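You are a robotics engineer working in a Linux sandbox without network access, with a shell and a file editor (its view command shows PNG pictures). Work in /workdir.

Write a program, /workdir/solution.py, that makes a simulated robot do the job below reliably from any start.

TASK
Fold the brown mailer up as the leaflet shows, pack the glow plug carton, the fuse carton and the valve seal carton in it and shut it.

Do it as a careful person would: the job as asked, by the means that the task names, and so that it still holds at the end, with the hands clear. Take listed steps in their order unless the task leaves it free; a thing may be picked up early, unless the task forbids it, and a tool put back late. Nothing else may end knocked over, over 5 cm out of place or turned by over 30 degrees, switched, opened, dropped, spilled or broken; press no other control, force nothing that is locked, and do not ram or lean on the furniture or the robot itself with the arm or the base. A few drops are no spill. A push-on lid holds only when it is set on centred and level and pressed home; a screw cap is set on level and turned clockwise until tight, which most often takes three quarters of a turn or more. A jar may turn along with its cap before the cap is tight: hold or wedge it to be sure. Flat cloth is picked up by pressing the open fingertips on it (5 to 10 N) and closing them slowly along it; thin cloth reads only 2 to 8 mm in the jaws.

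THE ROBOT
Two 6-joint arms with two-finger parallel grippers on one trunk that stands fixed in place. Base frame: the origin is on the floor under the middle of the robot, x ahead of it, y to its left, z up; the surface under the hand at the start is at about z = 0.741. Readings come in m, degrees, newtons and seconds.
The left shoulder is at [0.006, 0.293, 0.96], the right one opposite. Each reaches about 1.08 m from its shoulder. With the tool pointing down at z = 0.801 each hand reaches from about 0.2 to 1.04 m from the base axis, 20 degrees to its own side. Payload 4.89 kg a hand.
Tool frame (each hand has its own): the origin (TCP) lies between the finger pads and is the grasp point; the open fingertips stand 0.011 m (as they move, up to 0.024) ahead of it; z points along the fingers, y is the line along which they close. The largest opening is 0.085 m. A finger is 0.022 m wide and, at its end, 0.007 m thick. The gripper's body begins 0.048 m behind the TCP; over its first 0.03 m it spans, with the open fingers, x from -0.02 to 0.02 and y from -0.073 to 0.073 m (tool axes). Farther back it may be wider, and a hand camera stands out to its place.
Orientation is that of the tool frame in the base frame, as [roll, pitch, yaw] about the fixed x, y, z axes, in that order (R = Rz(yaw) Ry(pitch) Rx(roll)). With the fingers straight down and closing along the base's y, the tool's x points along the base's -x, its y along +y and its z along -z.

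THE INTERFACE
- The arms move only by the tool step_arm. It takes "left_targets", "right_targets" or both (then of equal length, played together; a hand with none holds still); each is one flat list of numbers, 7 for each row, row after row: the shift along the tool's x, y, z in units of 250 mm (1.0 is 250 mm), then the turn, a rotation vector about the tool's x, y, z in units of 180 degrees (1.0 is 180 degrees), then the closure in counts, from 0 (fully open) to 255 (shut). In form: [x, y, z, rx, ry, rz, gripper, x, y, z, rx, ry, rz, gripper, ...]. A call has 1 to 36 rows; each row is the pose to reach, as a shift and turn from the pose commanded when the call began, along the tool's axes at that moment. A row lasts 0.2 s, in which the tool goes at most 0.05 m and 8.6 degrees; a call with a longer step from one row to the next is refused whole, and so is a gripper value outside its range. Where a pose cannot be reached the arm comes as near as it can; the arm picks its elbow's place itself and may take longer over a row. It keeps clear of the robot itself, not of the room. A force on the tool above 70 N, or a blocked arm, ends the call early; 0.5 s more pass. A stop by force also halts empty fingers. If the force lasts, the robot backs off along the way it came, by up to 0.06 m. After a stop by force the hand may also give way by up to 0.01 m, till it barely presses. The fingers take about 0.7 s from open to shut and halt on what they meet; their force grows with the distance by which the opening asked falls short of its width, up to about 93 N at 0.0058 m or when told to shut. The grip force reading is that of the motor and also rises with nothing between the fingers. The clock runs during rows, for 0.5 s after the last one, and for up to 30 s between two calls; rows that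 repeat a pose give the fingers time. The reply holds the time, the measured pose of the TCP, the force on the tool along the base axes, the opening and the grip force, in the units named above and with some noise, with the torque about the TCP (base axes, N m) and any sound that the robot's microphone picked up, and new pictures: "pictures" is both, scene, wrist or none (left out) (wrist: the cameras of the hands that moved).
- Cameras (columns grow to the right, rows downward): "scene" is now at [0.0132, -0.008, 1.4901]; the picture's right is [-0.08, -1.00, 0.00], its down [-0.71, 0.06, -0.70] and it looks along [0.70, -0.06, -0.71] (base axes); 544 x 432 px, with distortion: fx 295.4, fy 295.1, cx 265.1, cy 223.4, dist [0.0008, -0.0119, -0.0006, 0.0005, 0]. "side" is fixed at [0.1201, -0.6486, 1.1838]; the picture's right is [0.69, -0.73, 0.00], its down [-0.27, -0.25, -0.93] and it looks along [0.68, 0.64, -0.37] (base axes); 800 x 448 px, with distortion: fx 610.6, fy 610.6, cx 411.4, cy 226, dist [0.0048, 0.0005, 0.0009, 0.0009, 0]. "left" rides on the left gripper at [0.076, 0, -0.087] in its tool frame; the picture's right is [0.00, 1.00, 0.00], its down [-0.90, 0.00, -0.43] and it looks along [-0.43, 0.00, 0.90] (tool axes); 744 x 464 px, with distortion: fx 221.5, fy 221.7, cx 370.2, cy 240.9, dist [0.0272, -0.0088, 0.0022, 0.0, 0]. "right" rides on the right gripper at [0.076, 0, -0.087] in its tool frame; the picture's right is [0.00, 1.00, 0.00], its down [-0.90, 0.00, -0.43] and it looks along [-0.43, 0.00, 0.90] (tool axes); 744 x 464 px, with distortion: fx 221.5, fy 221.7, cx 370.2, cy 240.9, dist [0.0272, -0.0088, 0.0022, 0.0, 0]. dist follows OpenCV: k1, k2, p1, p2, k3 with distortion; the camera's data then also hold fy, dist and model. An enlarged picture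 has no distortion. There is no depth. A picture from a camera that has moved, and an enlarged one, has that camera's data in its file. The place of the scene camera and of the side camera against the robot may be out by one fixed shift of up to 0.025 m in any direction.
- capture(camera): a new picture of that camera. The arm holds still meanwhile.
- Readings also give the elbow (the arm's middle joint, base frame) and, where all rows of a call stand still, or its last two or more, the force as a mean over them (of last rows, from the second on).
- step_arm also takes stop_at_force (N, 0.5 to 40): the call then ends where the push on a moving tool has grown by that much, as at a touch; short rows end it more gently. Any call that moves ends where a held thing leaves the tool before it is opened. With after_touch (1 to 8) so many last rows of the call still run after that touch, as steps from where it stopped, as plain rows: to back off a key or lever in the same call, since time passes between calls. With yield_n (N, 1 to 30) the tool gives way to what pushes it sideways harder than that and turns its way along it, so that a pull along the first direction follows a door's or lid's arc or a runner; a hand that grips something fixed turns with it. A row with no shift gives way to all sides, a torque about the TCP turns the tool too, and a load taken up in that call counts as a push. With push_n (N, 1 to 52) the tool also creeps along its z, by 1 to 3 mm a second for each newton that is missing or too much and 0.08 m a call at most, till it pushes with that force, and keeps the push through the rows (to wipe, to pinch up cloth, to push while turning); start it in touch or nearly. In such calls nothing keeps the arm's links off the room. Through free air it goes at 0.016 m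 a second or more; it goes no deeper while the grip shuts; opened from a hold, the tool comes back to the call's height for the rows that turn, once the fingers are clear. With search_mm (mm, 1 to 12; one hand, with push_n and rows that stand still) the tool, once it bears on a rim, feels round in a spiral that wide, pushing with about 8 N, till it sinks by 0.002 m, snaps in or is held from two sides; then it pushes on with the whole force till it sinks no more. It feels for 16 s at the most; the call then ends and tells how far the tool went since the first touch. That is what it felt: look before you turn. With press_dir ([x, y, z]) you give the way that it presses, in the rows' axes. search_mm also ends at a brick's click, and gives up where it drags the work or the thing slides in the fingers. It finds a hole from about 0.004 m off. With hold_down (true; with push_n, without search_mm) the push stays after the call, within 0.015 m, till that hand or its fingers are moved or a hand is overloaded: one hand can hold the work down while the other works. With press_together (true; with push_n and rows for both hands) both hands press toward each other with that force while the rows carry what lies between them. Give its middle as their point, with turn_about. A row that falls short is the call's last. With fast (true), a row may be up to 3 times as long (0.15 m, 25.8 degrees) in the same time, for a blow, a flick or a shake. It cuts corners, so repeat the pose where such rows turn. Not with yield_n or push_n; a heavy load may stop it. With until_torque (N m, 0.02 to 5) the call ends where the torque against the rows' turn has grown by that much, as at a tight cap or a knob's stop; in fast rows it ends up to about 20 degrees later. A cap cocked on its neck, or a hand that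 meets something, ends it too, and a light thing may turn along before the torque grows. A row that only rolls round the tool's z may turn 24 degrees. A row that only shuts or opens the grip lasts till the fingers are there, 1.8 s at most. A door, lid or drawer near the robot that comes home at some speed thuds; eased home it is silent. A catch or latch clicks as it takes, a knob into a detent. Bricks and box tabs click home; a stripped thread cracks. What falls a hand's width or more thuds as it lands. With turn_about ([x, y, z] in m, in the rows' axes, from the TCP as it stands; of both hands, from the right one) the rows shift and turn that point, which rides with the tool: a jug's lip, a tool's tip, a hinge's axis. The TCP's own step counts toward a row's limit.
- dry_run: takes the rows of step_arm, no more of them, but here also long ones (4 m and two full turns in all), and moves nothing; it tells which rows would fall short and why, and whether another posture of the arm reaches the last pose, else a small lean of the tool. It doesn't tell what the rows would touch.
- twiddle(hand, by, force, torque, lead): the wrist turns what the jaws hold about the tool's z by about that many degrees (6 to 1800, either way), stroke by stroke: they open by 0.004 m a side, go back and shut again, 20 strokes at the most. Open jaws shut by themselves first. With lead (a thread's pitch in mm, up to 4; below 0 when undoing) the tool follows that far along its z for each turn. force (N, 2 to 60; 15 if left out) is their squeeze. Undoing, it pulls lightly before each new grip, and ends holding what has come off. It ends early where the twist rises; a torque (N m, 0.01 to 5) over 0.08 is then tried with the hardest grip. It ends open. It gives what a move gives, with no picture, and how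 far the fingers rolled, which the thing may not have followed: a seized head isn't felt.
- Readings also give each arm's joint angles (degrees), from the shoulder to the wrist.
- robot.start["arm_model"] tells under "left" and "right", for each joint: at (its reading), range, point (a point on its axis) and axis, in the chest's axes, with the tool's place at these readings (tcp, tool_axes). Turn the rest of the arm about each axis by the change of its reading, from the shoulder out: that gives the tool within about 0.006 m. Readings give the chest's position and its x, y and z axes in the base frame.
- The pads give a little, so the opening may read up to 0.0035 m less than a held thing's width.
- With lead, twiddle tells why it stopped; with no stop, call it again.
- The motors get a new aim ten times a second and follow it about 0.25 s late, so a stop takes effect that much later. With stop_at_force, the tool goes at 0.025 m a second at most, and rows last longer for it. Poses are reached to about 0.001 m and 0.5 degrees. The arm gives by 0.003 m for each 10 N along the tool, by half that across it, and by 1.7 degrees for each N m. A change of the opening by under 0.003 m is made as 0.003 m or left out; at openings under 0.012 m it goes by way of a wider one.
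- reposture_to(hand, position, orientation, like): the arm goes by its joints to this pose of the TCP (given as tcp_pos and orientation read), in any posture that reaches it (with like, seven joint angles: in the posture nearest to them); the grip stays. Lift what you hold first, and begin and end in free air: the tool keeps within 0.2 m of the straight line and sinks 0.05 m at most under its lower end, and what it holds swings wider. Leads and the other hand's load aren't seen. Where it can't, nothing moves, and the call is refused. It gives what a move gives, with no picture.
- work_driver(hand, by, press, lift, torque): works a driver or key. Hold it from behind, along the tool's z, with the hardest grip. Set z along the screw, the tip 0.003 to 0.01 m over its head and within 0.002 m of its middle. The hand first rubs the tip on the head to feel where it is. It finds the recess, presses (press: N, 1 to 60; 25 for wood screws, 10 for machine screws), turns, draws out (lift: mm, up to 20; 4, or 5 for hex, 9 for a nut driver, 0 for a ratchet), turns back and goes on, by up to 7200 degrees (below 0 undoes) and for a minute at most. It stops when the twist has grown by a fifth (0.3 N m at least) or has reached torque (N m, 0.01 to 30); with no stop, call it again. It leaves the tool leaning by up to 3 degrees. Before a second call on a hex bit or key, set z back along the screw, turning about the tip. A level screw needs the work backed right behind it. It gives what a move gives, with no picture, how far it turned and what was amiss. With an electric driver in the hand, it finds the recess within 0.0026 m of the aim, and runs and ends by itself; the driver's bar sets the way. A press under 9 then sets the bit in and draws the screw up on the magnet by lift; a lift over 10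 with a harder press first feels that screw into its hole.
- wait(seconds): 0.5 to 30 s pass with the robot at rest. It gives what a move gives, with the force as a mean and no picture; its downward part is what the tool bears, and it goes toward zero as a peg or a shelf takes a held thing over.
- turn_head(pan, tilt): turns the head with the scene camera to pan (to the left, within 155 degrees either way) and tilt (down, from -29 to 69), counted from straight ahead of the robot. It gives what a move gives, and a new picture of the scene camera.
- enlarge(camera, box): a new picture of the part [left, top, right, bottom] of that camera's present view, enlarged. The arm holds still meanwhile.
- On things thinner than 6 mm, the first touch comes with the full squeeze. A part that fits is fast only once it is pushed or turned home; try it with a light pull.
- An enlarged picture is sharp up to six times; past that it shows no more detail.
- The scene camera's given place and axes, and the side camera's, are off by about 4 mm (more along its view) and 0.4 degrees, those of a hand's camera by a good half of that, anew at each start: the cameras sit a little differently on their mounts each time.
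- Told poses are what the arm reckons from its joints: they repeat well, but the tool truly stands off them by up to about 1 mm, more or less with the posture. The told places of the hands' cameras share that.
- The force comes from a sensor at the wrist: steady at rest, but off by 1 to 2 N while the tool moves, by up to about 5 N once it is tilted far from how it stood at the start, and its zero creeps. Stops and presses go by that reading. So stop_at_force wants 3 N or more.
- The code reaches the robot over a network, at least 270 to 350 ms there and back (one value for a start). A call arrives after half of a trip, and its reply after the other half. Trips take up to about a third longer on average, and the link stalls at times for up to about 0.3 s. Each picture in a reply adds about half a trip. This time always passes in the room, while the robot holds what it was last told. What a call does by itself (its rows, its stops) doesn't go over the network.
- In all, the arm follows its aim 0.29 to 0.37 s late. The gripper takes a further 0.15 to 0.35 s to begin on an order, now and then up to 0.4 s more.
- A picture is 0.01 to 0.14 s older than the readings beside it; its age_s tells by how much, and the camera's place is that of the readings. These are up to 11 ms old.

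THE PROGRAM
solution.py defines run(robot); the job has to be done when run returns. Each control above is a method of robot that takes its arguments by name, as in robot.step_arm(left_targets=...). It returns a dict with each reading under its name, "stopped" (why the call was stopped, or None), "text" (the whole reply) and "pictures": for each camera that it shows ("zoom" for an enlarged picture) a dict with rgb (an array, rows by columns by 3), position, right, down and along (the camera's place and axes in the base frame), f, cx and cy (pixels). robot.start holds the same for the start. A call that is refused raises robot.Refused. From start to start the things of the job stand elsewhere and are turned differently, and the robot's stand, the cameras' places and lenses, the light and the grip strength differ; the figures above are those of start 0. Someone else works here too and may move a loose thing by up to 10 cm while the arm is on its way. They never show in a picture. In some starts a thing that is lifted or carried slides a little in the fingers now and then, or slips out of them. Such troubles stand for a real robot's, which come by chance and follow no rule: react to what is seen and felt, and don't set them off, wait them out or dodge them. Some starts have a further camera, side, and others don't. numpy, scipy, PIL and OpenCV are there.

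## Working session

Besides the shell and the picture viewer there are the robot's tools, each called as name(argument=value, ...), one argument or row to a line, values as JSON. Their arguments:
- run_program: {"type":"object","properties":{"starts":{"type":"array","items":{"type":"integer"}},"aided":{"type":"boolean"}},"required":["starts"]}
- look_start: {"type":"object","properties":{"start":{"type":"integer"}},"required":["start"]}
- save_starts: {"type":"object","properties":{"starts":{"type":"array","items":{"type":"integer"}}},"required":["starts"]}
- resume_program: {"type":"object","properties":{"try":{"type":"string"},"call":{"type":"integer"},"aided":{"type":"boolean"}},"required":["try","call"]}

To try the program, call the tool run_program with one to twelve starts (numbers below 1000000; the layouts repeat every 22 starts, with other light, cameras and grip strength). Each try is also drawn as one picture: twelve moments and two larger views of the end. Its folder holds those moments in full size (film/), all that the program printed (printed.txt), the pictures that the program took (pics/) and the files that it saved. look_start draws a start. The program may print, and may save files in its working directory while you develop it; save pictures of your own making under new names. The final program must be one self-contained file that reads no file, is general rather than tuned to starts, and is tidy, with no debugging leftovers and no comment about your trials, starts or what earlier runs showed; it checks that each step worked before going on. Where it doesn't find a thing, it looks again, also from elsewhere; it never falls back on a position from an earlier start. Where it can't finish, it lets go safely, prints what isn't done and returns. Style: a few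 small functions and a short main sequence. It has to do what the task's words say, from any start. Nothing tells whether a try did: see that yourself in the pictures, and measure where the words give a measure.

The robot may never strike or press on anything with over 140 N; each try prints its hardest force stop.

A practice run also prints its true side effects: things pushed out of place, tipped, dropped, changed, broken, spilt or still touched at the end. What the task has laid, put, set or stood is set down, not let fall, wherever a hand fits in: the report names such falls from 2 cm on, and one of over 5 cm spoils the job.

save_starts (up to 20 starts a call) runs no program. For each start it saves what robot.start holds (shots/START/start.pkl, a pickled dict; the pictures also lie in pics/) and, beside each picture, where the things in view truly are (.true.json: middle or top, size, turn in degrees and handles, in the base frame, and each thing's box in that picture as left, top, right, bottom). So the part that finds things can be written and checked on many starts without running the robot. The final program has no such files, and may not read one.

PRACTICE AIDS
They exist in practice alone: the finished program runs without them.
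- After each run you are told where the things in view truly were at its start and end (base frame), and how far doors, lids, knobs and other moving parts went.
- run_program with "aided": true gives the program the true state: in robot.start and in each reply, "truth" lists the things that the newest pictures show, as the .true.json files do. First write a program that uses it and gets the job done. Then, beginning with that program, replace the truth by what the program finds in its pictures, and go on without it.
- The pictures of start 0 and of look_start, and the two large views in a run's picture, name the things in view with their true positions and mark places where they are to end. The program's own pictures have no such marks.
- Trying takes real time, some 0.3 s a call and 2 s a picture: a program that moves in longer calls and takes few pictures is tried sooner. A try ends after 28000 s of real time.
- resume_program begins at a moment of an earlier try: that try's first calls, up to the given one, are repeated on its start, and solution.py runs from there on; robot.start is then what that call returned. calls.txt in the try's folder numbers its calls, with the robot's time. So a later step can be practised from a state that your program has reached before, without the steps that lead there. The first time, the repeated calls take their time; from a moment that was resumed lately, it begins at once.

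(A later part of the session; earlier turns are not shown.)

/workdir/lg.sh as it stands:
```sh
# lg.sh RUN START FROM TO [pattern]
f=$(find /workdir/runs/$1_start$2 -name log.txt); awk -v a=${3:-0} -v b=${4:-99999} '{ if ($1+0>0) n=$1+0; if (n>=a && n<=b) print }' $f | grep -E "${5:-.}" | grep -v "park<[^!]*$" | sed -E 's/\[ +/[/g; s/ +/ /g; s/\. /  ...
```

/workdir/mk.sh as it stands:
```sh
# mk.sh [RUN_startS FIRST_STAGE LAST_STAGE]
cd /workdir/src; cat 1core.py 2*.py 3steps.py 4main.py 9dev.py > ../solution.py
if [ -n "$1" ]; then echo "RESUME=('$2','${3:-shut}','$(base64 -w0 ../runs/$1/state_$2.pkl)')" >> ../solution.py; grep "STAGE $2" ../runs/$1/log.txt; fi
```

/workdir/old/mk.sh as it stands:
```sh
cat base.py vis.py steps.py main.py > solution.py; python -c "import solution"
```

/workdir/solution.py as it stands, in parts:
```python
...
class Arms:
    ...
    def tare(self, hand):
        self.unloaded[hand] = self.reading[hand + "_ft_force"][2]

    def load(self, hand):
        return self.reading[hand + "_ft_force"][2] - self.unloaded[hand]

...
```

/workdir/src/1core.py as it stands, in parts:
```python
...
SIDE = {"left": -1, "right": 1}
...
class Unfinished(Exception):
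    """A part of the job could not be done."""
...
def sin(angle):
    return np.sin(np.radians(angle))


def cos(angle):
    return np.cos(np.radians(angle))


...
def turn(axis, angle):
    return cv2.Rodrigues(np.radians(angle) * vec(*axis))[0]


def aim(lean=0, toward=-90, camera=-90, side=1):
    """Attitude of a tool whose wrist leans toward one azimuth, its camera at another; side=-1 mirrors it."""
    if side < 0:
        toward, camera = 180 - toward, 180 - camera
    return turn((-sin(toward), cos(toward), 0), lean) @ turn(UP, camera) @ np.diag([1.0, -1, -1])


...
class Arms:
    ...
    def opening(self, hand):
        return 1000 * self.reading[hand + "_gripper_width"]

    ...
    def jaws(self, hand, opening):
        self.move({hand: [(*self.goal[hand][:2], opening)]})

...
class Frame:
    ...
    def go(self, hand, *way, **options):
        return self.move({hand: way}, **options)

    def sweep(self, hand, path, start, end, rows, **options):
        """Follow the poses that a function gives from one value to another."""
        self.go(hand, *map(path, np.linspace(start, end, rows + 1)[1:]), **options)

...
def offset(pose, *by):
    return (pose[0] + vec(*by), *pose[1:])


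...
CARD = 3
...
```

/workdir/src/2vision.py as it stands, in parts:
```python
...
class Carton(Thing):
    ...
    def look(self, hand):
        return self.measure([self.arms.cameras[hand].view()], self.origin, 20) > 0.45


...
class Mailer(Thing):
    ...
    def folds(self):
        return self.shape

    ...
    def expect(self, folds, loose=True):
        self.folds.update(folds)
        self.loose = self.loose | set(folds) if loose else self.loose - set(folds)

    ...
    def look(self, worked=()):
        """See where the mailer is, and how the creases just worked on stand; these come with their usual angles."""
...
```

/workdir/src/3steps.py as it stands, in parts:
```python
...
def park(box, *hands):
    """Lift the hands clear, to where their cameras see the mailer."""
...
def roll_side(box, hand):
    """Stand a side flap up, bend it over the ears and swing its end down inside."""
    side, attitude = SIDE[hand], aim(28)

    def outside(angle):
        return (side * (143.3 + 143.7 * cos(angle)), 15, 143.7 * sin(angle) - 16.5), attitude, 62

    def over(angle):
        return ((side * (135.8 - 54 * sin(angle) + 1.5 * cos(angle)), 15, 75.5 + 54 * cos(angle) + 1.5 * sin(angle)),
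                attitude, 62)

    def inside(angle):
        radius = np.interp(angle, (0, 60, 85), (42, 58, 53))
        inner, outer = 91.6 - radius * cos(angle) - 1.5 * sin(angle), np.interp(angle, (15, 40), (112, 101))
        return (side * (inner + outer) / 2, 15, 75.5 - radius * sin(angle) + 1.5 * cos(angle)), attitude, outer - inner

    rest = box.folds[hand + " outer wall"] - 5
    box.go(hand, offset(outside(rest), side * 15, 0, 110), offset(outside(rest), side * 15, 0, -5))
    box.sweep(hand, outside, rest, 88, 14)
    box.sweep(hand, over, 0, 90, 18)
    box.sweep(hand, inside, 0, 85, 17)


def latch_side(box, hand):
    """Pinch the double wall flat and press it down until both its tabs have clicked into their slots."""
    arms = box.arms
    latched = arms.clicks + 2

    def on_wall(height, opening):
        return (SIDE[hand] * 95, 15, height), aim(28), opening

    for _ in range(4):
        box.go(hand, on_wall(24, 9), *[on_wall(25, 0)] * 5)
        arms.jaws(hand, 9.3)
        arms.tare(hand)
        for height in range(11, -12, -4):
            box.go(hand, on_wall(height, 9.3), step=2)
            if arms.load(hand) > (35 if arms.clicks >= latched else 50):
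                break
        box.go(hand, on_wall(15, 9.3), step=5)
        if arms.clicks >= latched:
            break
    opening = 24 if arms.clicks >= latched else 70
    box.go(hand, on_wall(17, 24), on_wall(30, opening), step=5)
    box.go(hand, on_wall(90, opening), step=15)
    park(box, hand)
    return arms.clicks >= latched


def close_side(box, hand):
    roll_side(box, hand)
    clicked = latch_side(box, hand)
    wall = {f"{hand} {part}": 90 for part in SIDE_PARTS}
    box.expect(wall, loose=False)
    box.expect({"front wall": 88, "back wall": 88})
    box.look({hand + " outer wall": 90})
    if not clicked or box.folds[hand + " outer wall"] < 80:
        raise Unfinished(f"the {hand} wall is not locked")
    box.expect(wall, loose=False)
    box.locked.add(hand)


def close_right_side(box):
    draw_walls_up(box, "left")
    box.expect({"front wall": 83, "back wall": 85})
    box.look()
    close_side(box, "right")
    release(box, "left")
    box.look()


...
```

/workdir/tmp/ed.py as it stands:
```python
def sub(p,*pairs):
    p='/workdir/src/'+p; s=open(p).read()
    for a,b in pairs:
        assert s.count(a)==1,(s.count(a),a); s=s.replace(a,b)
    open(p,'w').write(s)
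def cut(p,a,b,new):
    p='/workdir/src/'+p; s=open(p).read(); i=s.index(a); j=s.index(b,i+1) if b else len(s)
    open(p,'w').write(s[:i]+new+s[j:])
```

```bash
cd /workdir && cat > tmp/e1.py <<'E'
import sys; sys.path.insert(0,'tmp')
from ed import *
sub('3steps.py',
("""        return (side * (143.3 + 143.7 * cos(angle)), 15, 143.7 * sin(angle) - 16.5), attitude, 62
""","""        return (side * (136 + 143.7 * cos(angle)), 15, max(143.7 * sin(angle) - 16.5, 9)), attitude, 62
"""),
("""    box.go(hand, offset(outside(rest), side * 15, 0, 110), offset(outside(rest), side * 15, 0, -5))
    box.sweep(hand, outside, rest, 88, 14)
""","""    start = offset(outside(rest), side * 20, 0, 0)
    box.go(hand, offset(start, 0, 0, 115), offset(start, 0, 0, 25))
    box.go(hand, start, outside(rest), step=6)
    box.sweep(hand, outside, rest, 85, 16)
"""),
("""        arms.jaws(hand, 9.3)
""","""        if arms.opening(hand) < 2 * CARD:
            raise Unfinished(f"the {hand} flap is not in the jaws")
        arms.jaws(hand, 9.3)
"""),
("""def close_side(box, hand):
    roll_side(box, hand)
""","""def close_side(box, hand):
    flap = hand + " outer wall"
    box.look({flap: box.folds[flap]})
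    roll_side(box, hand)
"""),
("""    box.look({hand + " outer wall": 90})
    if not clicked or box.folds[hand + " outer wall"] < 80:
""","""    box.look({flap: 90})
    if not clicked or box.folds[flap] < 80:
"""),
("""    box.expect({"front wall": 83, "back wall": 85})
    box.look()
""","""    box.expect({"front wall": 83, "back wall": 85})
"""))
E
python3 tmp/e1.py && sh mk.sh 098_start300010 close_sides close_sides; cat ex.sh
```

```text
190 ==== STAGE close_sides
247 ==== STAGE close_sides
261 ==== STAGE close_sides
# ex.sh RUN_startS STAGE FILE : resume state of STAGE, then run experiment(box, table) from FILE
sh /workdir/mk.sh $1 $2 $2; cat $3 >> /workdir/solution.py; echo "$2=lambda box,*r: experiment(box)" >> /workdir/solution.py
sed -i 's/assert abs(robot.start.get(.clock.,0)[^;]*; //' /workdir/solution.py
```

resume_program(
  try="098_start300010",
  call=190,
  aided=true,
)

```text
start 300010: the program ran to its end; ended at 688 s after 153 calls; force stops 0; side effects: none; picture: runs/099_start300010/film.png
truly, at the start (base frame, m): brown mailer middle [0.732, -0.018, 0.734], turned -78.0 degrees; glow plug carton middle [0.792, 0.327, 0.741], turned 47.0 degrees; brown mailer inside top [0.736, -0.017, 0.735], turned -78.0 degrees; fuse carton middle [0.952, -0.18, 0.74], turned -32.0 degrees; valve seal carton middle [0.854, -0.315, 0.741], turned 163.0 degrees; brown mailer left front ear middle [0.619, 0.08, 0.734], turned to -0.0 degrees (shut 90.0, open 0.0); brown mailer left inner wall middle [0.687, 0.185, 0.734], turned to 0.0 degrees (shut 90.0, open 0.0); brown mailer left wall top middle [0.695, 0.149, 0.734], turned to 0.0 degrees (shut 90.0, open 0.0); brown mailer left outer wall middle [0.704, 0.112, 0.734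], turned to -0.0 degrees (shut 90.0, open 0.0); brown mailer front wall middle [0.643, -0.037, 0.734], turned to 0.0 degrees (shut 90.0, open 0.0); brown mailer right front ear middle [0.67, -0.154, 0.734], turned to -0.0 degrees (shut 90.0, open 0.0); brown mailer left back ear middle [0.794, 0.119, 0.734], turned to 0.0 degrees (shut 90.0, open 0.0); brown mailer right wall top middle [0.769, -0.185, 0.734], turned to 0.0 degrees (shut 90.0, open 0.0); brown mailer right inner wall middle [0.777, -0.221, 0.734], turned to 0.0 degrees (shut 90.0, open 0.0); brown mailer right outer wall middle [0.761, -0.148, 0.734], turned to -0.0 degrees (shut 90.0, open 0.0); brown mailer back wall middle [0.821, 0.002, 0.734], turned to -0.0 degrees (shut 90.0, open 0.0)
truly, at the end (base frame, m): brown mailer middle [0.678, -0.015, 0.734], turned -93.0 degrees; glow plug carton middle [0.792, 0.327, 0.741], turned 47.0 degrees; brown mailer inside top [0.682, -0.015, 0.735], turned -93.0 degrees; fuse carton middle [0.746, -0.363, 0.74], turned -93.0 degrees; valve seal carton middle [0.854, -0.315, 0.741], turned 163.0 degrees; brown mailer right lid wing middle [0.731, -0.131, 0.858], turned to 1.2 degrees (shut 90.0, open 0.0); brown mailer left lid wing middle [0.744, 0.094, 0.858], turned to 0.0 degrees (shut 90.0, open 0.0); brown mailer right wall top middle [0.672, -0.11, 0.803], turned to 90.0 degrees (shut 90.0, open 0.0); brown mailer left wall top middle [0.683, 0.08, 0.803], turned to 92.8 degrees (shut 90.0, open 0.0); brown mailer left front ear middle [0.651, 0.082, 0.767], turned to 89.5 degrees (shut 90.0, open 0.0); brown mailer right outer wall middle [0.672, -0.113, 0.769], turned to 89.6 degrees (shut 90.0, open 0.0); brown mailer right front ear middle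 [0.64, -0.108, 0.767], turned to 89.5 degrees (shut 90.0, open 0.0); brown mailer left outer wall middle [0.683, 0.083, 0.769], turned to 89.6 degrees (shut 90.0, open 0.0); brown mailer right inner wall middle [0.672, -0.106, 0.769], turned to 89.4 degrees (shut 90.0, open 0.0); brown mailer left inner wall middle [0.683, 0.076, 0.769], turned to 86.6 degrees (shut 90.0, open 0.0); brown mailer right back ear middle [0.704, -0.112, 0.767], turned to 89.5 degrees (shut 90.0, open 0.0)
truly, parts that move: brown mailer left front ear turns from 90 (shut) to 0 (open) degrees: -0 at the start, -0 to 149.1 on the way, 89.5 at the end; brown mailer left inner wall turns from 90 (shut) to 0 (open) degrees: 0 at the start, 0 to 110.3 on the way, 86.6 at the end; brown mailer left wall top turns from 90 (shut) to 0 (open) degrees: 0 at the start, 0 to 96.4 on the way, 92.8 at the end; brown mailer left outer wall turns from 90 (shut) to 0 (open) degrees: -0 at the start, -0 to 90 on the way, 89.6 at the end; brown mailer front wall turns from 90 (shut) to 0 (open) degrees: 0 at the start, -3.8 to 133.2 on the way, 89 at the end; brown mailer right front ear turns from 90 (shut) to 0 (open) degrees: -0 at the start, -0 to 150.1 on the way, 89.5 at the end; brown mailer left back ear turns from 90 (shut) to 0 (open) degrees: 0 at the start, -21.6 to 152.2 on the way, 89.5 at the end; brown mailer right wall top turns from 90 (shut) to 0 (open) degrees: 0 at the start, 0 to 92.9 on the way, 90 at the end
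Trying again, since the left wall is not locked.
close_sides 343 [1.5 1.6 0.6] l=-5 tf=4 llw=0 rlw=0
```

```bash
cd /workdir && sh lg.sh 099 300010 0 9999 . 170 | head -130
```

```text
190 ==== STAGE close_sides
191 403s draw_walls_up<close_right_side | l [-100.9 0.1 84.7] F[0 0 0] w85.1 g0.0
192 405s draw_walls_up<close_right_side | l [-100.6 0.7 69.7] F[0 0 4] w85.8 g0.1
193 412s draw_walls_up<close_right_side | l [-96.6 0.8 61.4] F[-1 -1 8] w40.9 g0.1
196 LOOK close_side<close_right_side q0.49 moved [0.1 0.2] 0.1 err [0.8 1.1 0.5] fw=88/88 row=23/nan
197 417s roll_side<close_side | l [-96.5 0.7 61.3] F[0 -1 8] w40.9 g0.1 | r [292.3 14.9 53.8] F[1 1 0] w61.9 g0.1
198 420s roll_side<close_side | l [-96.3 0.7 61.3] F[0 0 8] w41.3 g0.1 | r [273.1 15.3 29.6] F[5 2 2] w61.2 g0.1
199 424s roll_side<close_side | l [-96.4 0.8 61.2] F[0 0 7] w41.3 g0.1 | r [148.8 15.2 126.4] F[1 2 0] w61.9 g0.0
200 428s roll_side<close_side | r [81.5 14.6 77.7] F[1 0 2] w61.9 g0.7
201 433s roll_side<close_side | r [90.5 14.5 24.7] F[-7 2 4] w23.1 g16.1
202 435s latch_side<close_side | l [-95.7 0.8 61.2] F[2 -1 7] w41.3 g0.1 | r [92.5 14.8 25.5] F[-5 1 1] w22.0 g19.6
203 438s latch_side<close_side | r [93.1 15 26 ] F[4 1 2] w19.9 g20.1
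204 440s latch_side<close_side | r [93.3 14.8 25.2] F[2 -3 28] w19.9 g19.3
205 442s latch_side<close_side | r [93.4 14.7 25.2] F[2 -4 36] w19.6 g19.2
206 443s latch_side<close_side | r [93.4 14.8 25.2] F[3 -6 44] w19.6 g19.0
207 445s latch_side<close_side | r [93.3 14.9 25 ] F[4 -7 52] w19.6 g18.4
208 446s latch_side<close_side | r [93.3 15.2 23.4] F[4 -8 55] w19.6 g19.0
209 448s latch_side<close_side | r [93.5 15.4 22.8] F[0 -1 15] w19.2 g18.4
210 450s latch_side<close_side | r [94.4 15.5 24.9] F[-2 2 0] w17.5 g14.7
211 451s latch_side<close_side | l [-96.7 1 60.9] F[-1 -1 7] w40.9 g0.1 | r [94.5 15.4 24.9] F[-1 2 0] w17.5 g15.1
212 454s latch_side<close_side | r [94.7 15.2 22.9] F[2 -1 23] w17.1 g14.1
213 455s latch_side<close_side | r [94.7 15.3 22.8] F[4 -3 30] w17.1 g13.9
214 457s latch_side<close_side | r [94.7 15.3 22.7] F[5 -5 38] w17.1 g12.7
215 458s latch_side<close_side | r [94.5 15.7 20.4] F[5 -2 40] w17.1 g14.4
216 460s latch_side<close_side | r [94.3 15.9 17 ] F[5 -2 42] w17.5 g14.9
217 461s latch_side<close_side | r [94.4 16.2 15.8] F[7 -4 50] w17.5 g14.8
218 463s latch_side<close_side | r [94.8 15.5 16.1] F[2 3 0] w16.4 g12.5
219 466s latch_side<close_side | r [96.1 14.2 23.6] F[3 3 -1] w10.5 g18.2
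220 468s latch_side<close_side | r [96.9 14.3 23.2] F[2 2 0] w10.5 g2.1
221 470s latch_side<close_side | r [96 15.1 15.9] F[6 2 8] w10.9 g2.9
222 472s latch_side<close_side | r [96.2 15.1 14.6] F[5 2 14] w10.9 g2.7 !! heard: click, click
223 474s latch_side<close_side | r [95.9 14.9 14.1] F[6 1 22] w10.9 g3.0
224 475s latch_side<close_side | r [95.9 14.9 13.1] F[6 1 28] w11.2 g3.2
225 477s latch_side<close_side | r [95.8 14.8 12.7] F[7 0 35] w11.2 g4.1
226 478s latch_side<close_side | r [95.4 14.7 12.3] F[8 0 43] w11.5 g4.6
227 480s latch_side<close_side | r [95.7 14.1 14.6] F[2 2 -2] w10.9 g3.4
228 482s latch_side<close_side | r [95.1 14 31 ] F[0 1 0] w24.1 g0.1
229 484s latch_side<close_side | r [95.2 14.2 90.5] F[1 2 0] w24.1 g0.2
233 LOOK close_side<close_right_side q0.49 moved [1.3 -1 ] -0.1 err [0.1 1 0.4] low=33/32 row=88/nan
234 490s release<close_right_side | l [-97 0.9 87.7] F[1 0 0] w39.9 g0.1
238 LOOK close_right_side<close_sides q0.54 moved [0.4 0.4] -0.4 err [0.5 0.4 -0 ]
239 499s grip_wall<close_left_side | r [94.8 -40.3 88.7] F[0 1 0] w30.1 g0.0
240 500s grip_wall<close_left_side | r [95.2 -19.8 44.4] F[0 1 0] w30.1 g0.1
241 504s grip_wall<close_left_side | r [95.1 -19.9 43.2] F[1 1 2] w9.5 g16.9
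242 505s grip_wall<close_left_side | r [95 -20.1 43.2] F[0 2 3] w9.5 g17.5
245 LOOK grip_wall<close_left_side q0.53 moved [0.5 -0 ] 0.0 err [1 0.4 -0 ]
248 LOOK close_side<close_left_side q0.52 moved [-0 0] -0.1 err [1 0.4 0.5] low=32/nan
249 511s roll_side<close_side | l [-284.4 14.7 73.2] F[1 1 2] w61.9 g0.1
250 514s roll_side<close_side | l [-264.4 14.2 49 ] F[-1 1 2] w61.6 g0.0
251 518s roll_side<close_side | l [-149 14.5 126.6] F[0 1 2] w61.6 g0.1
252 522s roll_side<close_side | l [-82.3 14.4 78.1] F[1 2 3] w61.9 g0.5
253 527s roll_side<close_side | l [-89.3 14.2 25.2] F[9 0 6] w24.8 g17.9
254 529s latch_side<close_side | l [-91.1 13.7 26.1] F[10 1 3] w24.5 g21.0 | r [91.6 -20.3 42.9] F[-7 1 2] w9.5 g17.3
255 531s latch_side<close_side | l [-90.2 13.6 26.4] F[1 1 2] w22.7 g17.7
256 533s latch_side<close_side | l [-90.8 14.1 25.5] F[8 -6 29] w22.4 g21.1
257 535s latch_side<close_side | l [-90.9 14 25.6] F[7 -8 37] w22.4 g20.6
258 536s latch_side<close_side | l [-91 14.1 25.6] F[6 -10 46] w22.0 g20.4
259 538s latch_side<close_side | l [-91.1 14.1 25.5] F[5 -11 54] w22.0 g19.5
260 540s latch_side<close_side | l [-91.2 14.2 25.5] F[9 -3 21] w21.7 g19.1
261 542s latch_side<close_side | l [-91.9 14.3 26 ] F[9 0 3] w21.3 g18.2
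262 544s latch_side<close_side | l [-91.2 14.1 26.4] F[1 1 2] w19.2 g20.2
263 546s latch_side<close_side | l [-91.8 14.4 25.5] F[6 -4 30] w18.9 g19.5
264 548s latch_side<close_side | l [-91.9 14.4 25.6] F[5 -5 37] w18.9 g19.5
265 549s latch_side<close_side | l [-92 14.4 25.6] F[4 -7 46] w18.5 g18.7
266 551s latch_side<close_side | l [-92 14.5 25.5] F[3 -9 54] w18.5 g18.6
267 552s latch_side<close_side | l [-92.1 14.5 25.3] F[6 -2 21] w17.8 g18.4
268 554s latch_side<close_side | l [-92.7 14.4 25.8] F[7 1 2] w17.1 g16.1
269 557s latch_side<close_side | l [-92.2 14.2 26 ] F[2 1 2] w16.4 g12.5
270 559s latch_side<close_side | l [-92.5 14.4 25.3] F[4 -3 29] w16.4 g12.4
271 560s latch_side<close_side | l [-92.8 14.7 25.3] F[3 -6 37] w16.1 g12.2
272 562s latch_side<close_side | l [-92.7 14.9 23 ] F[3 -5 39] w16.1 g12.7
273 564s latch_side<close_side | l [-92.7 15.6 20 ] F[3 -3 41] w16.4 g13.8
274 565s latch_side<close_side | l [-92.4 16.1 16.9] F[5 -4 42] w16.4 g13.9
275 567s latch_side<close_side | l [-92.2 15.9 15.5] F[5 -3 47] w16.8 g13.6
276 568s latch_side<close_side | l [-93.2 14.8 16 ] F[6 2 2] w16.4 g12.0
277 571s latch_side<close_side | l [-95.4 14.9 23.8] F[1 1 -1] w10.9 g20.2
278 573s latch_side<close_side | l [-95.4 15.2 24 ] F[1 1 1] w11.2 g4.3
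279 575s latch_side<close_side | l [-95.2 14.9 15.6] F[1 3 8] w10.9 g3.3
280 577s latch_side<close_side | l [-95.1 14.9 15.3] F[0 1 17] w10.9 g3.2
281 578s latch_side<close_side | l [-94.9 14.8 14.5] F[-1 1 22] w10.9 g3.2
282 580s latch_side<close_side | l [-94.8 14.7 14.2] F[-2 -1 30] w10.9 g3.8
283 581s latch_side<close_side | l [-94.7 14.6 13.9] F[-2 -1 37] w10.9 g3.4
284 583s latch_side<close_side | l [-94.6 14.4 14 ] F[-4 -5 46] w10.9 g4.3
285 585s latch_side<close_side | l [-94.7 14.2 14.7] F[1 2 2] w10.9 g2.4
286 586s latch_side<close_side | l [-94.9 13.6 30.7] F[1 1 1] w70.7 g0.0
287 588s latch_side<close_side | l [-94.9 13.9 90.9] F[1 1 2] w70.7 g0.1
291 LOOK close_side<close_left_side q0.47 moved [0.1 -0 ] -0.0 err [1 1.4 -0.6] low=89/nan liw=90/109
292 594s let_go<persist | r [94.7 -20.3 41.7] F[0 1 0] w24.8 g0.2
293 599s let_go<persist | r [94.7 -56.3 123.6] F[0 2 0] w24.8 g0.0
295 604s persist<resumed | l [-208.7 -132.8 338.7] F[1 1 1] w85.1 g0.1 | r [190.2 -107 338.5] F[0 1 0] w85.1 g0.1
298 LOOK persist<resumed q0.53 moved [-0.1 0.2] 0.2 err [0.9 1.6 0.1] l=-5/-1 tf=4/1 lfe=80/90 lbe=76/nan low=88/nan lwt=90/69 llw=0/0 rlw=0/1
298 ==== STAGE close_sides
299 611s grip_wall<close_left_side | r [93.9 -39.9 87.3] F[0 1 0] w29.7 g0.0
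300 613s grip_wall<close_left_side | r [94.9 -19.8 44 ] F[0 1 0] w29.7 g0.0
301 615s grip_wall<close_left_side | r [94.9 -19.6 43.1] F[1 1 3] w9.5 g15.0
302 616s grip_wall<close_left_side | r [94.8 -19.6 43.1] F[1 1 3] w9.5 g15.8
305 LOOK grip_wall<close_left_side q0.48 moved [0.6 -0.3] -0.1 err [1.5 1.3 -0.5] lfe=80/90 liw=90/109
308 LOOK close_side<close_left_side q0.48 moved [-0.2 0 ] -0.1 err [1.3 1.4 -0.1] lfe=80/90 low=89/nan liw=90/109
309 623s roll_side<close_side | l [-171.8 14.7 151 ] F[1 1 2] w61.6 g0.0
310 626s roll_side<close_side | l [-151.9 14.3 126.5] F[1 1 2] w61.6 g0.1
311 630s roll_side<close_side | l [-149 15.4 126.5] F[1 1 2] w61.6 g0.1
312 634s roll_side<close_side | l [-82.6 14.8 77 ] F[1 1 2] w61.6 g0.1
313 639s roll_side<close_side | l [-92.3 14.5 22 ] F[4 1 2] w17.1 g2.6
314 641s latch_side<close_side | l [-93.9 14.7 24.4] F[4 1 2] w14.0 g18.2
315 643s latch_side<close_side | l [-94.9 14.9 24.7] F[5 1 2] w12.3 g7.1
316 645s latch_side<close_side | l [-95.1 14.8 21.2] F[2 -3 21] w11.9 g6.6
317 647s latch_side<close_side | l [-95.1 15.5 17.5] F[2 -2 22] w11.9 g7.5
318 648s latch_side<close_side | l [-95.1 15.5 15.7] F[2 -2 25] w11.9 g6.7
319 650s latch_side<close_side | l [-95.1 15.5 15.1] F[1 -2 33] w11.9 g6.6
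320 651s latch_side<close_side | l [-95.1 15.8 14.8] F[1 -2 40] w11.9 g6.2
321 653s latch_side<close_side | l [-95.1 15.8 14.5] F[0 -3 46] w11.9 g5.9
322 655s latch_side<close_side | l [-95.1 15 14.6] F[4 2 3] w11.5 g5.7
323 658s latch_side<close_side | l [-96.6 15.1 23.4] F[2 1 -4] w9.5 g22.0
324 660s latch_side<close_side | l [-96.1 15.4 22.7] F[2 0 1] w9.5 g0.8
325 663s latch_side<close_side | l [-95.4 14.8 13.8] F[1 0 8] w9.5 g1.2 !! heard: click, click
326 664s latch_side<close_side | l [-95.4 14.7 13.3] F[0 0 16] w9.5 g0.9
327 666s latch_side<close_side | l [-95.4 14.6 12.7] F[0 -1 22] w9.5 g1.3
328 667s latch_side<close_side | l [-95.3 14.5 12.2] F[-1 -2 29] w9.5 g1.1
329 669s latch_side<close_side | l [-95.4 14.5 11.7] F[1 -2 37] w9.5 g1.0
330 671s latch_side<close_side | l [-95.3 14.2 14.5] F[1 1 0] w9.5 g2.2
331 673s latch_side<close_side | l [-95.4 14.4 30.1] F[1 1 2] w23.4 g0.0
332 674s latch_side<close_side | l [-95.5 14 90.3] F[1 1 1] w23.4 g0.0
336 LOOK close_side<close_left_side q0.50 moved [-0 -0.6] 0.2 err [1.3 0.7 0.2] low=88/nan
337 681s drop_wall<close_left_side | r [94.4 -19.4 42.8] F[0 1 0] w30.1 g0.0
338 683s drop_wall<close_left_side | r [94.4 -41.1 92.3] F[0 2 0] w30.1 g0.0
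339 684s drop_wall<close_left_side | r [134.6 -81.1 121.7] F[0 1 0] w29.7 g0.0
343 LOOK drop_wall<close_left_side q0.50 moved [-1 -0.5] -0.1 err [0.3 0.2 -0.2]
```

```bash
cd /workdir && cat > tmp/x1.py <<'E'
plain_latch=latch_side
def latch_side(box,hand):
    arms=box.arms; s=SIDE[hand]
    def on_wall(h,o,roll=0): return (s*95,15,h), turn((0,1,0),s*roll)@aim(28), o
    out=[arms.opening(hand)]
    if hand=='right':
        for k in range(8):
            box.go(hand,on_wall(20,arms.opening(hand)+3))
            arms.jaws(hand,0); out.append(arms.opening(hand))
            if out[-1]<10: break
    else:
        for k in range(4):
            box.go(hand,on_wall(21,arms.opening(hand)+6),on_wall(21,arms.opening(hand)+9,-8))
            arms.jaws(hand,0); out.append(-arms.opening(hand))
            box.sweep(hand,lambda r:on_wall(21,0,r),-8,0,6); out.append(arms.opening(hand))
            if out[-1]<10: break
    print(hand,np.round(out,1))
    return plain_latch(box,hand)
plain_close=close_sides
def experiment(box): plain_close(box)
E
sh ex.sh 098_start300010 close_sides tmp/x1.py >/dev/null
```

```text
(no output)
```

resume_program(
  try="098_start300010",
  call=190,
  aided=true,
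)

```text
start 300010: the program ran to its end; ended at 560 s after 83 calls; force stops 0; side effects: none; picture: runs/100_start300010/film.png
truly, at the start (base frame, m): brown mailer middle [0.732, -0.018, 0.734], turned -78.0 degrees; glow plug carton middle [0.792, 0.327, 0.741], turned 47.0 degrees; brown mailer inside top [0.736, -0.017, 0.735], turned -78.0 degrees; fuse carton middle [0.952, -0.18, 0.74], turned -32.0 degrees; valve seal carton middle [0.854, -0.315, 0.741], turned 163.0 degrees; brown mailer left front ear middle [0.619, 0.08, 0.734], turned to -0.0 degrees (shut 90.0, open 0.0); brown mailer left inner wall middle [0.687, 0.185, 0.734], turned to 0.0 degrees (shut 90.0, open 0.0); brown mailer left wall top middle [0.695, 0.149, 0.734], turned to 0.0 degrees (shut 90.0, open 0.0); brown mailer left outer wall middle [0.704, 0.112, 0.734], turned to -0.0 degrees (shut 90.0, open 0.0); brown mailer front wall middle [0.643, -0.037, 0.734], turned to 0.0 degrees (shut 90.0, open 0.0); brown mailer right front ear middle [0.67, -0.154, 0.734], turned to -0.0 degrees (shut 90.0, open 0.0); brown mailer left back ear middle [0.794, 0.119, 0.734], turned to 0.0 degrees (shut 90.0, open 0.0); brown mailer right wall top middle [0.769, -0.185, 0.734], turned to 0.0 degrees (shut 90.0, open 0.0); brown mailer right inner wall middle [0.777, -0.221, 0.734], turned to 0.0 degrees (shut 90.0, open 0.0); brown mailer right outer wall middle [0.761, -0.148, 0.734], turned to -0.0 degrees (shut 90.0, open 0.0); brown mailer back wall middle [0.821, 0.002, 0.734], turned to -0.0 degrees (shut 90.0, open 0.0)
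truly, at the end (base frame, m): brown mailer middle [0.679, -0.014, 0.734], turned -93.0 degrees; glow plug carton middle [0.792, 0.327, 0.741], turned 47.0 degrees; brown mailer inside top [0.683, -0.014, 0.735], turned -93.0 degrees; fuse carton middle [0.746, -0.363, 0.74], turned -93.0 degrees; valve seal carton middle [0.854, -0.315, 0.741], turned 163.0 degrees; brown mailer right lid wing middle [0.732, -0.13, 0.858], turned to 1.2 degrees (shut 90.0, open 0.0); brown mailer left lid wing middle [0.746, 0.095, 0.858], turned to 0.0 degrees (shut 90.0, open 0.0); brown mailer right wall top middle [0.674, -0.109, 0.803], turned to 92.9 degrees (shut 90.0, open 0.0); brown mailer left wall top middle [0.685, 0.081, 0.803], turned to 92.3 degrees (shut 90.0, open 0.0); brown mailer right outer wall middle [0.674, -0.112, 0.769], turned to 89.6 degrees (shut 90.0, open 0.0); brown mailer left front ear middle [0.653, 0.083, 0.767], turned to 89.5 degrees (shut 90.0, open 0.0); brown mailer right front ear middle [0.642, -0.107, 0.767], turned to 89.5 degrees (shut 90.0, open 0.0); brown mailer left outer wall middle [0.685, 0.084, 0.769], turned to 89.6 degrees (shut 90.0, open 0.0); brown mailer right inner wall middle [0.674, -0.105, 0.769], turned to 86.5 degrees (shut 90.0, open 0.0); brown mailer left inner wall middle [0.685, 0.077, 0.769], turned to 87.1 degrees (shut 90.0, open 0.0); brown mailer right back ear middle [0.706, -0.111, 0.767], turned to 89.5 degrees (shut 90.0, open 0.0)
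truly, parts that move: brown mailer left front ear turns from 90 (shut) to 0 (open) degrees: -0 at the start, -0 to 90.1 on the way, 89.5 at the end; brown mailer left inner wall turns from 90 (shut) to 0 (open) degrees: 0 at the start, 0 to 112.9 on the way, 87.1 at the end; brown mailer left wall top turns from 90 (shut) to 0 (open) degrees: 0 at the start, 0 to 94.4 on the way, 92.3 at the end; brown mailer left outer wall turns from 90 (shut) to 0 (open) degrees: -0 at the start, -0 to 90.4 on the way, 89.6 at the end; brown mailer front wall turns from 90 (shut) to 0 (open) degrees: 0 at the start, 0 to 88.9 on the way, 88.9 at the end; brown mailer right front ear turns from 90 (shut) to 0 (open) degrees: -0 at the start, -0 to 90 on the way, 89.5 at the end; brown mailer left back ear turns from 90 (shut) to 0 (open) degrees: 0 at the start, 0 to 90.1 on the way, 89.5 at the end; brown mailer right wall top turns from 90 (shut) to 0 (open) degrees: 0 at the start, -0.7 to 94.8 on the way, 92.9 at the end
right [24.1 22.4 18.9 17.1 15.  11.9  9.1]
left [ 25.2 -20.3   9.1]
close_sides 273 [1.1 1.3 0.6] l=-3 tf=0 llw=0 rlw=0
```

```bash
cd /workdir && sh lg.sh 100 300010 0 9999 "latch|roll" 150 | head -90
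```

```text
197 421s roll_side<close_side | l [-96.6 0.1 61.4] F[0 -1 8] w40.9 g0.3 | r [295.9 14.9 41 ] F[0 2 0] w61.9 g0.1
198 424s roll_side<close_side | r [277 15.3 16.5] F[6 1 2] w60.9 g0.1
199 428s roll_side<close_side | r [148.7 14.5 127.1] F[1 2 0] w61.6 g0.1
200 433s roll_side<close_side | r [81.6 14.7 77.3] F[0 2 2] w61.9 g0.2
201 437s roll_side<close_side | r [91.1 14 24 ] F[-6 1 3] w24.1 g14.4
202 439s latch_side<close_side | r [93.6 14.7 23.5] F[-3 0 7] w27.6 g2.0
203 440s latch_side<close_side | r [92.6 14.3 23.6] F[-5 1 8] w22.4 g21.0
204 443s latch_side<close_side | r [94.2 15.3 19.8] F[-1 2 0] w25.5 g0.9
205 444s latch_side<close_side | r [94.3 15.1 21 ] F[-1 2 2] w18.9 g21.7
206 446s latch_side<close_side | r [94.4 14.8 20.6] F[-1 1 0] w22.0 g0.4
207 448s latch_side<close_side | r [94.6 14.7 20.7] F[3 2 1] w17.1 g21.5
208 449s latch_side<close_side | r [94.5 14.7 19.9] F[-1 2 -1] w20.6 g0.8
209 451s latch_side<close_side | r [95.7 14.6 20.4] F[4 2 1] w15.0 g22.2
210 453s latch_side<close_side | r [94.1 14.6 20.3] F[-1 2 -1] w18.9 g0.4
211 454s latch_side<close_side | r [96.2 15 20.5] F[5 1 1] w11.9 g21.6
212 457s latch_side<close_side | r [97.5 15.1 20.4] F[0 2 0] w15.0 g0.0
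213 458s latch_side<close_side | r [97.7 15.1 20.6] F[0 1 0] w9.1 g22.0
214 461s latch_side<latch_side | r [95.6 14.9 24.7] F[2 3 0] w9.1 g21.7
215 463s latch_side<latch_side | r [95 14.7 24.9] F[2 1 0] w10.1 g2.2
216 466s latch_side<latch_side | r [95.3 15.4 15.1] F[4 1 6] w10.1 g2.6 !! heard: click, click
217 467s latch_side<latch_side | r [95.3 15.3 14 ] F[4 0 14] w10.1 g2.8
218 469s latch_side<latch_side | r [95.4 15.2 13.4] F[3 3 20] w10.1 g1.8
219 470s latch_side<latch_side | r [94.9 15.4 13 ] F[5 1 28] w10.5 g3.3
220 472s latch_side<latch_side | r [95.2 15.3 12.5] F[4 1 34] w10.1 g2.2
221 473s latch_side<latch_side | r [95 15.1 12.3] F[4 0 43] w10.1 g2.9
222 475s latch_side<latch_side | r [94.9 14.7 14.3] F[1 3 -2] w10.5 g2.5
223 477s latch_side<latch_side | r [94.7 14.5 30.7] F[0 2 0] w24.5 g0.1
224 479s latch_side<latch_side | r [95.3 14.5 90 ] F[0 1 0] w24.5 g0.1
244 506s roll_side<close_side | l [-283.3 14.9 74.8] F[1 0 2] w62.3 g0.1
245 509s roll_side<close_side | l [-264.1 15.2 50 ] F[-1 1 2] w62.3 g0.0
246 513s roll_side<close_side | l [-148.7 14.6 125.7] F[0 1 2] w62.3 g0.1
247 517s roll_side<close_side | l [-81.9 15 77.1] F[0 1 4] w62.3 g0.1
248 522s roll_side<close_side | l [-89.8 15 23.6] F[8 -1 4] w25.2 g20.8
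249 524s latch_side<close_side | l [-93.8 15.2 22.9] F[5 -1 8] w36.0 g2.2
250 525s latch_side<close_side | l [-94 15.3 23.9] F[-2 -4 10] w20.3 g20.0
251 527s latch_side<close_side | l [-94.6 15.9 24 ] F[2 1 9] w9.1 g21.6
252 529s latch_side<latch_side | l [-95.4 15.2 23.6] F[1 0 1] w9.1 g21.8 !! STOP stopped in row 4 (left hand): the held thing left the tool; the comma
253 530s latch_side<latch_side | l [-95.3 15.1 24.5] F[2 2 1] w9.1 g22.2 | r [94.5 -20.2 43.1] F[-1 0 3] w9.5 g17.2
254 532s latch_side<latch_side | l [-94.7 15 24.7] F[3 1 1] w9.1 g0.7
255 534s latch_side<latch_side | l [-94.4 15.3 14.2] F[3 0 8] w9.5 g1.3 !! heard: click, click
256 536s latch_side<latch_side | l [-94.4 15.1 13.8] F[3 -1 16] w9.1 g1.1
257 537s latch_side<latch_side | l [-94.6 15.4 12.9] F[2 -2 22] w9.5 g1.3
258 539s latch_side<latch_side | l [-94.5 15.4 12.4] F[2 -2 28] w9.5 g1.1
259 540s latch_side<latch_side | l [-94.3 14.9 12.1] F[2 -4 37] w9.5 g0.8
260 542s latch_side<latch_side | l [-94.8 14.6 14.8] F[2 1 0] w9.5 g1.6
261 544s latch_side<latch_side | l [-94.8 14.8 30.2] F[1 1 1] w24.5 g0.0
262 546s latch_side<latch_side | l [-94.9 14.5 90.7] F[1 1 1] w24.5 g0.2
```

```bash
cd /workdir && cat > tmp/e1.py <<'E'
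import re
p='/workdir/src/3steps.py'; s=open(p).read()
a=s.index('def latch_side'); b=s.index('def close_side(')
s=s[:a]+'''def on_wall(hand, height, opening, roll=0):
    return (SIDE[hand] * 95, 15, height), turn((0, -SIDE[hand], 0), roll) @ aim(28), opening


def flatten_side(box, hand):
    """Pinch the double wall flat; rolling the pinch upright lifts the inner wall, whose tabs drag on the floor."""
    thickness = box.arms.opening(hand)
    box.go(hand, on_wall(hand, 24, thickness + 6), on_wall(hand, 24, thickness + 9, 8))
    box.arms.jaws(hand, 0)
    box.sweep(hand, lambda roll: on_wall(hand, 24, 0, roll), 8, 0, 6)
    if box.arms.opening(hand) < 2 * CARD:
        raise Unfinished(f"the {hand} flap is not in the jaws")
    return box.arms.opening(hand) < 4 * CARD


def latch_side(box, hand):
    """Press the double wall down until both its tabs have clicked into their slots."""
    arms = box.arms
    latched = arms.clicks + 2
    for _ in range(5):
        if arms.clicks < latched and flatten_side(box, hand):
            arms.jaws(hand, 9.3)
            arms.tare(hand)
            for height in range(11, -12, -4):
                box.go(hand, on_wall(hand, height, 9.3), step=2)
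                if arms.load(hand) > (35 if arms.clicks >= latched else 50):
                    break
            box.go(hand, on_wall(hand, 15, 9.3), step=5)
    opening = 24 if arms.clicks >= latched else 70
    box.go(hand, on_wall(hand, 17, 24), on_wall(hand, 30, opening), step=5)
    box.go(hand, on_wall(hand, 90, opening), step=15)
    park(box, hand)
    return arms.clicks >= latched


'''+s[b:]
open(p,'w').write(s)
E
python3 tmp/e1.py && sh mk.sh 098_start300010 close_sides2 close_sides; sed -i "s/RESUME=('close_sides2'/RESUME=('close_sides'/" solution.py; python3 - <<'E'
import pickle,pickletools
d=open('/workdir/runs/098_start300010/state_close_sides2.pkl','rb').read()
for i,(op,arg,pos) in enumerate(pickletools.genops(d)):
    print(op.name,arg)
    if i>2: break
E
```

```text
PROTO 4
FRAME 6265
BININT2 261
SHORT_BINUNICODE sol
```

```bash
cd /workdir && cat >> solution.py <<'E'
plain_close=close_sides
first=[1]
def close_sides(box):
    if first: first.pop(); box.folds.update({'right wall top':0,'right inner wall':0,'left front ear':78,'right front ear':70})
    plain_close(box)
E
```

```text
(no output)
```

resume_program(
  try="098_start300010",
  call=261,
  aided=true,
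)

```text
start 300010: the program ran to its end; ended at 756 s after 116 calls; force stops 1, the hardest at 70 N; side effects: none; picture: runs/101_start300010/film.png
truly, at the start (base frame, m): brown mailer middle [0.732, -0.018, 0.734], turned -78.0 degrees; glow plug carton middle [0.792, 0.327, 0.741], turned 47.0 degrees; brown mailer inside top [0.736, -0.017, 0.735], turned -78.0 degrees; fuse carton middle [0.952, -0.18, 0.74], turned -32.0 degrees; valve seal carton middle [0.854, -0.315, 0.741], turned 163.0 degrees; brown mailer left front ear middle [0.619, 0.08, 0.734], turned to -0.0 degrees (shut 90.0, open 0.0); brown mailer left inner wall middle [0.687, 0.185, 0.734], turned to 0.0 degrees (shut 90.0, open 0.0); brown mailer left wall top middle [0.695, 0.149, 0.734], turned to 0.0 degrees (shut 90.0, open 0.0); brown mailer left outer wall middle [0.704, 0.112, 0.734], turned to -0.0 degrees (shut 90.0, open 0.0); brown mailer front wall middle [0.643, -0.037, 0.734], turned to 0.0 degrees (shut 90.0, open 0.0); brown mailer right front ear middle [0.67, -0.154, 0.734], turned to -0.0 degrees (shut 90.0, open 0.0); brown mailer left back ear middle [0.794, 0.119, 0.734], turned to 0.0 degrees (shut 90.0, open 0.0); brown mailer right wall top middle [0.769, -0.185, 0.734], turned to 0.0 degrees (shut 90.0, open 0.0); brown mailer right inner wall middle [0.777, -0.221, 0.734], turned to 0.0 degrees (shut 90.0, open 0.0); brown mailer right outer wall middle [0.761, -0.148, 0.734], turned to -0.0 degrees (shut 90.0, open 0.0); brown mailer back wall middle [0.821, 0.002, 0.734], turned to -0.0 degrees (shut 90.0, open 0.0)
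truly, at the end (base frame, m): brown mailer middle [0.676, -0.016, 0.734], turned -95.0 degrees; glow plug carton middle [0.792, 0.327, 0.741], turned 47.0 degrees; brown mailer inside top [0.68, -0.016, 0.735], turned -95.0 degrees; fuse carton middle [0.746, -0.363, 0.74], turned -93.0 degrees; valve seal carton middle [0.854, -0.315, 0.741], turned 163.0 degrees; brown mailer right lid wing middle [0.725, -0.134, 0.858], turned to 1.2 degrees (shut 90.0, open 0.0); brown mailer left lid wing middle [0.746, 0.091, 0.858], turned to -1.1 degrees (shut 90.0, open 0.0); brown mailer right wall top middle [0.668, -0.111, 0.804], turned to 78.5 degrees (shut 90.0, open 0.0); brown mailer left wall top middle [0.685, 0.079, 0.803], turned to 91.7 degrees (shut 90.0, open 0.0); brown mailer left front ear middle [0.653, 0.082, 0.767], turned to 89.5 degrees (shut 90.0, open 0.0); brown mailer right outer wall middle [0.667, -0.114, 0.769], turned to 89.7 degrees (shut 90.0, open 0.0); brown mailer right front ear middle [0.636, -0.108, 0.767], turned to 89.5 degrees (shut 90.0, open 0.0); brown mailer right inner wall middle [0.668, -0.107, 0.77], turned to 100.7 degrees (shut 90.0, open 0.0); brown mailer left outer wall middle [0.685, 0.082, 0.769], turned to 89.6 degrees (shut 90.0, open 0.0); brown mailer left inner wall middle [0.684, 0.075, 0.769], turned to 87.7 degrees (shut 90.0, open 0.0); brown mailer right back ear middle [0.699, -0.114, 0.767], turned to 89.5 degrees (shut 90.0, open 0.0)
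truly, parts that move: brown mailer left front ear turns from 90 (shut) to 0 (open) degrees: -0 at the start, -0 to 90.3 on the way, 89.5 at the end; brown mailer left inner wall turns from 90 (shut) to 0 (open) degrees: 0 at the start, 0 to 119.4 on the way, 87.7 at the end; brown mailer left wall top turns from 90 (shut) to 0 (open) degrees: 0 at the start, 0 to 94.7 on the way, 91.7 at the end; brown mailer left outer wall turns from 90 (shut) to 0 (open) degrees: -0 at the start, -0.7 to 90.4 on the way, 89.6 at the end; brown mailer front wall turns from 90 (shut) to 0 (open) degrees: 0 at the start, 0 to 90.6 on the way, 89.2 at the end; brown mailer right front ear turns from 90 (shut) to 0 (open) degrees: -0 at the start, -0 to 92.8 on the way, 89.5 at the end; brown mailer left back ear turns from 90 (shut) to 0 (open) degrees: 0 at the start, 0 to 92.1 on the way, 89.5 at the end; brown mailer right wall top turns from 90 (shut) to 0 (open) degrees: 0 at the start, 0 to 81.5 on the way, 78.5 at the end
close_sides 377 [1.2 1.1 0.2] l=-4 tf=0 llw=-4 rlw=0
```

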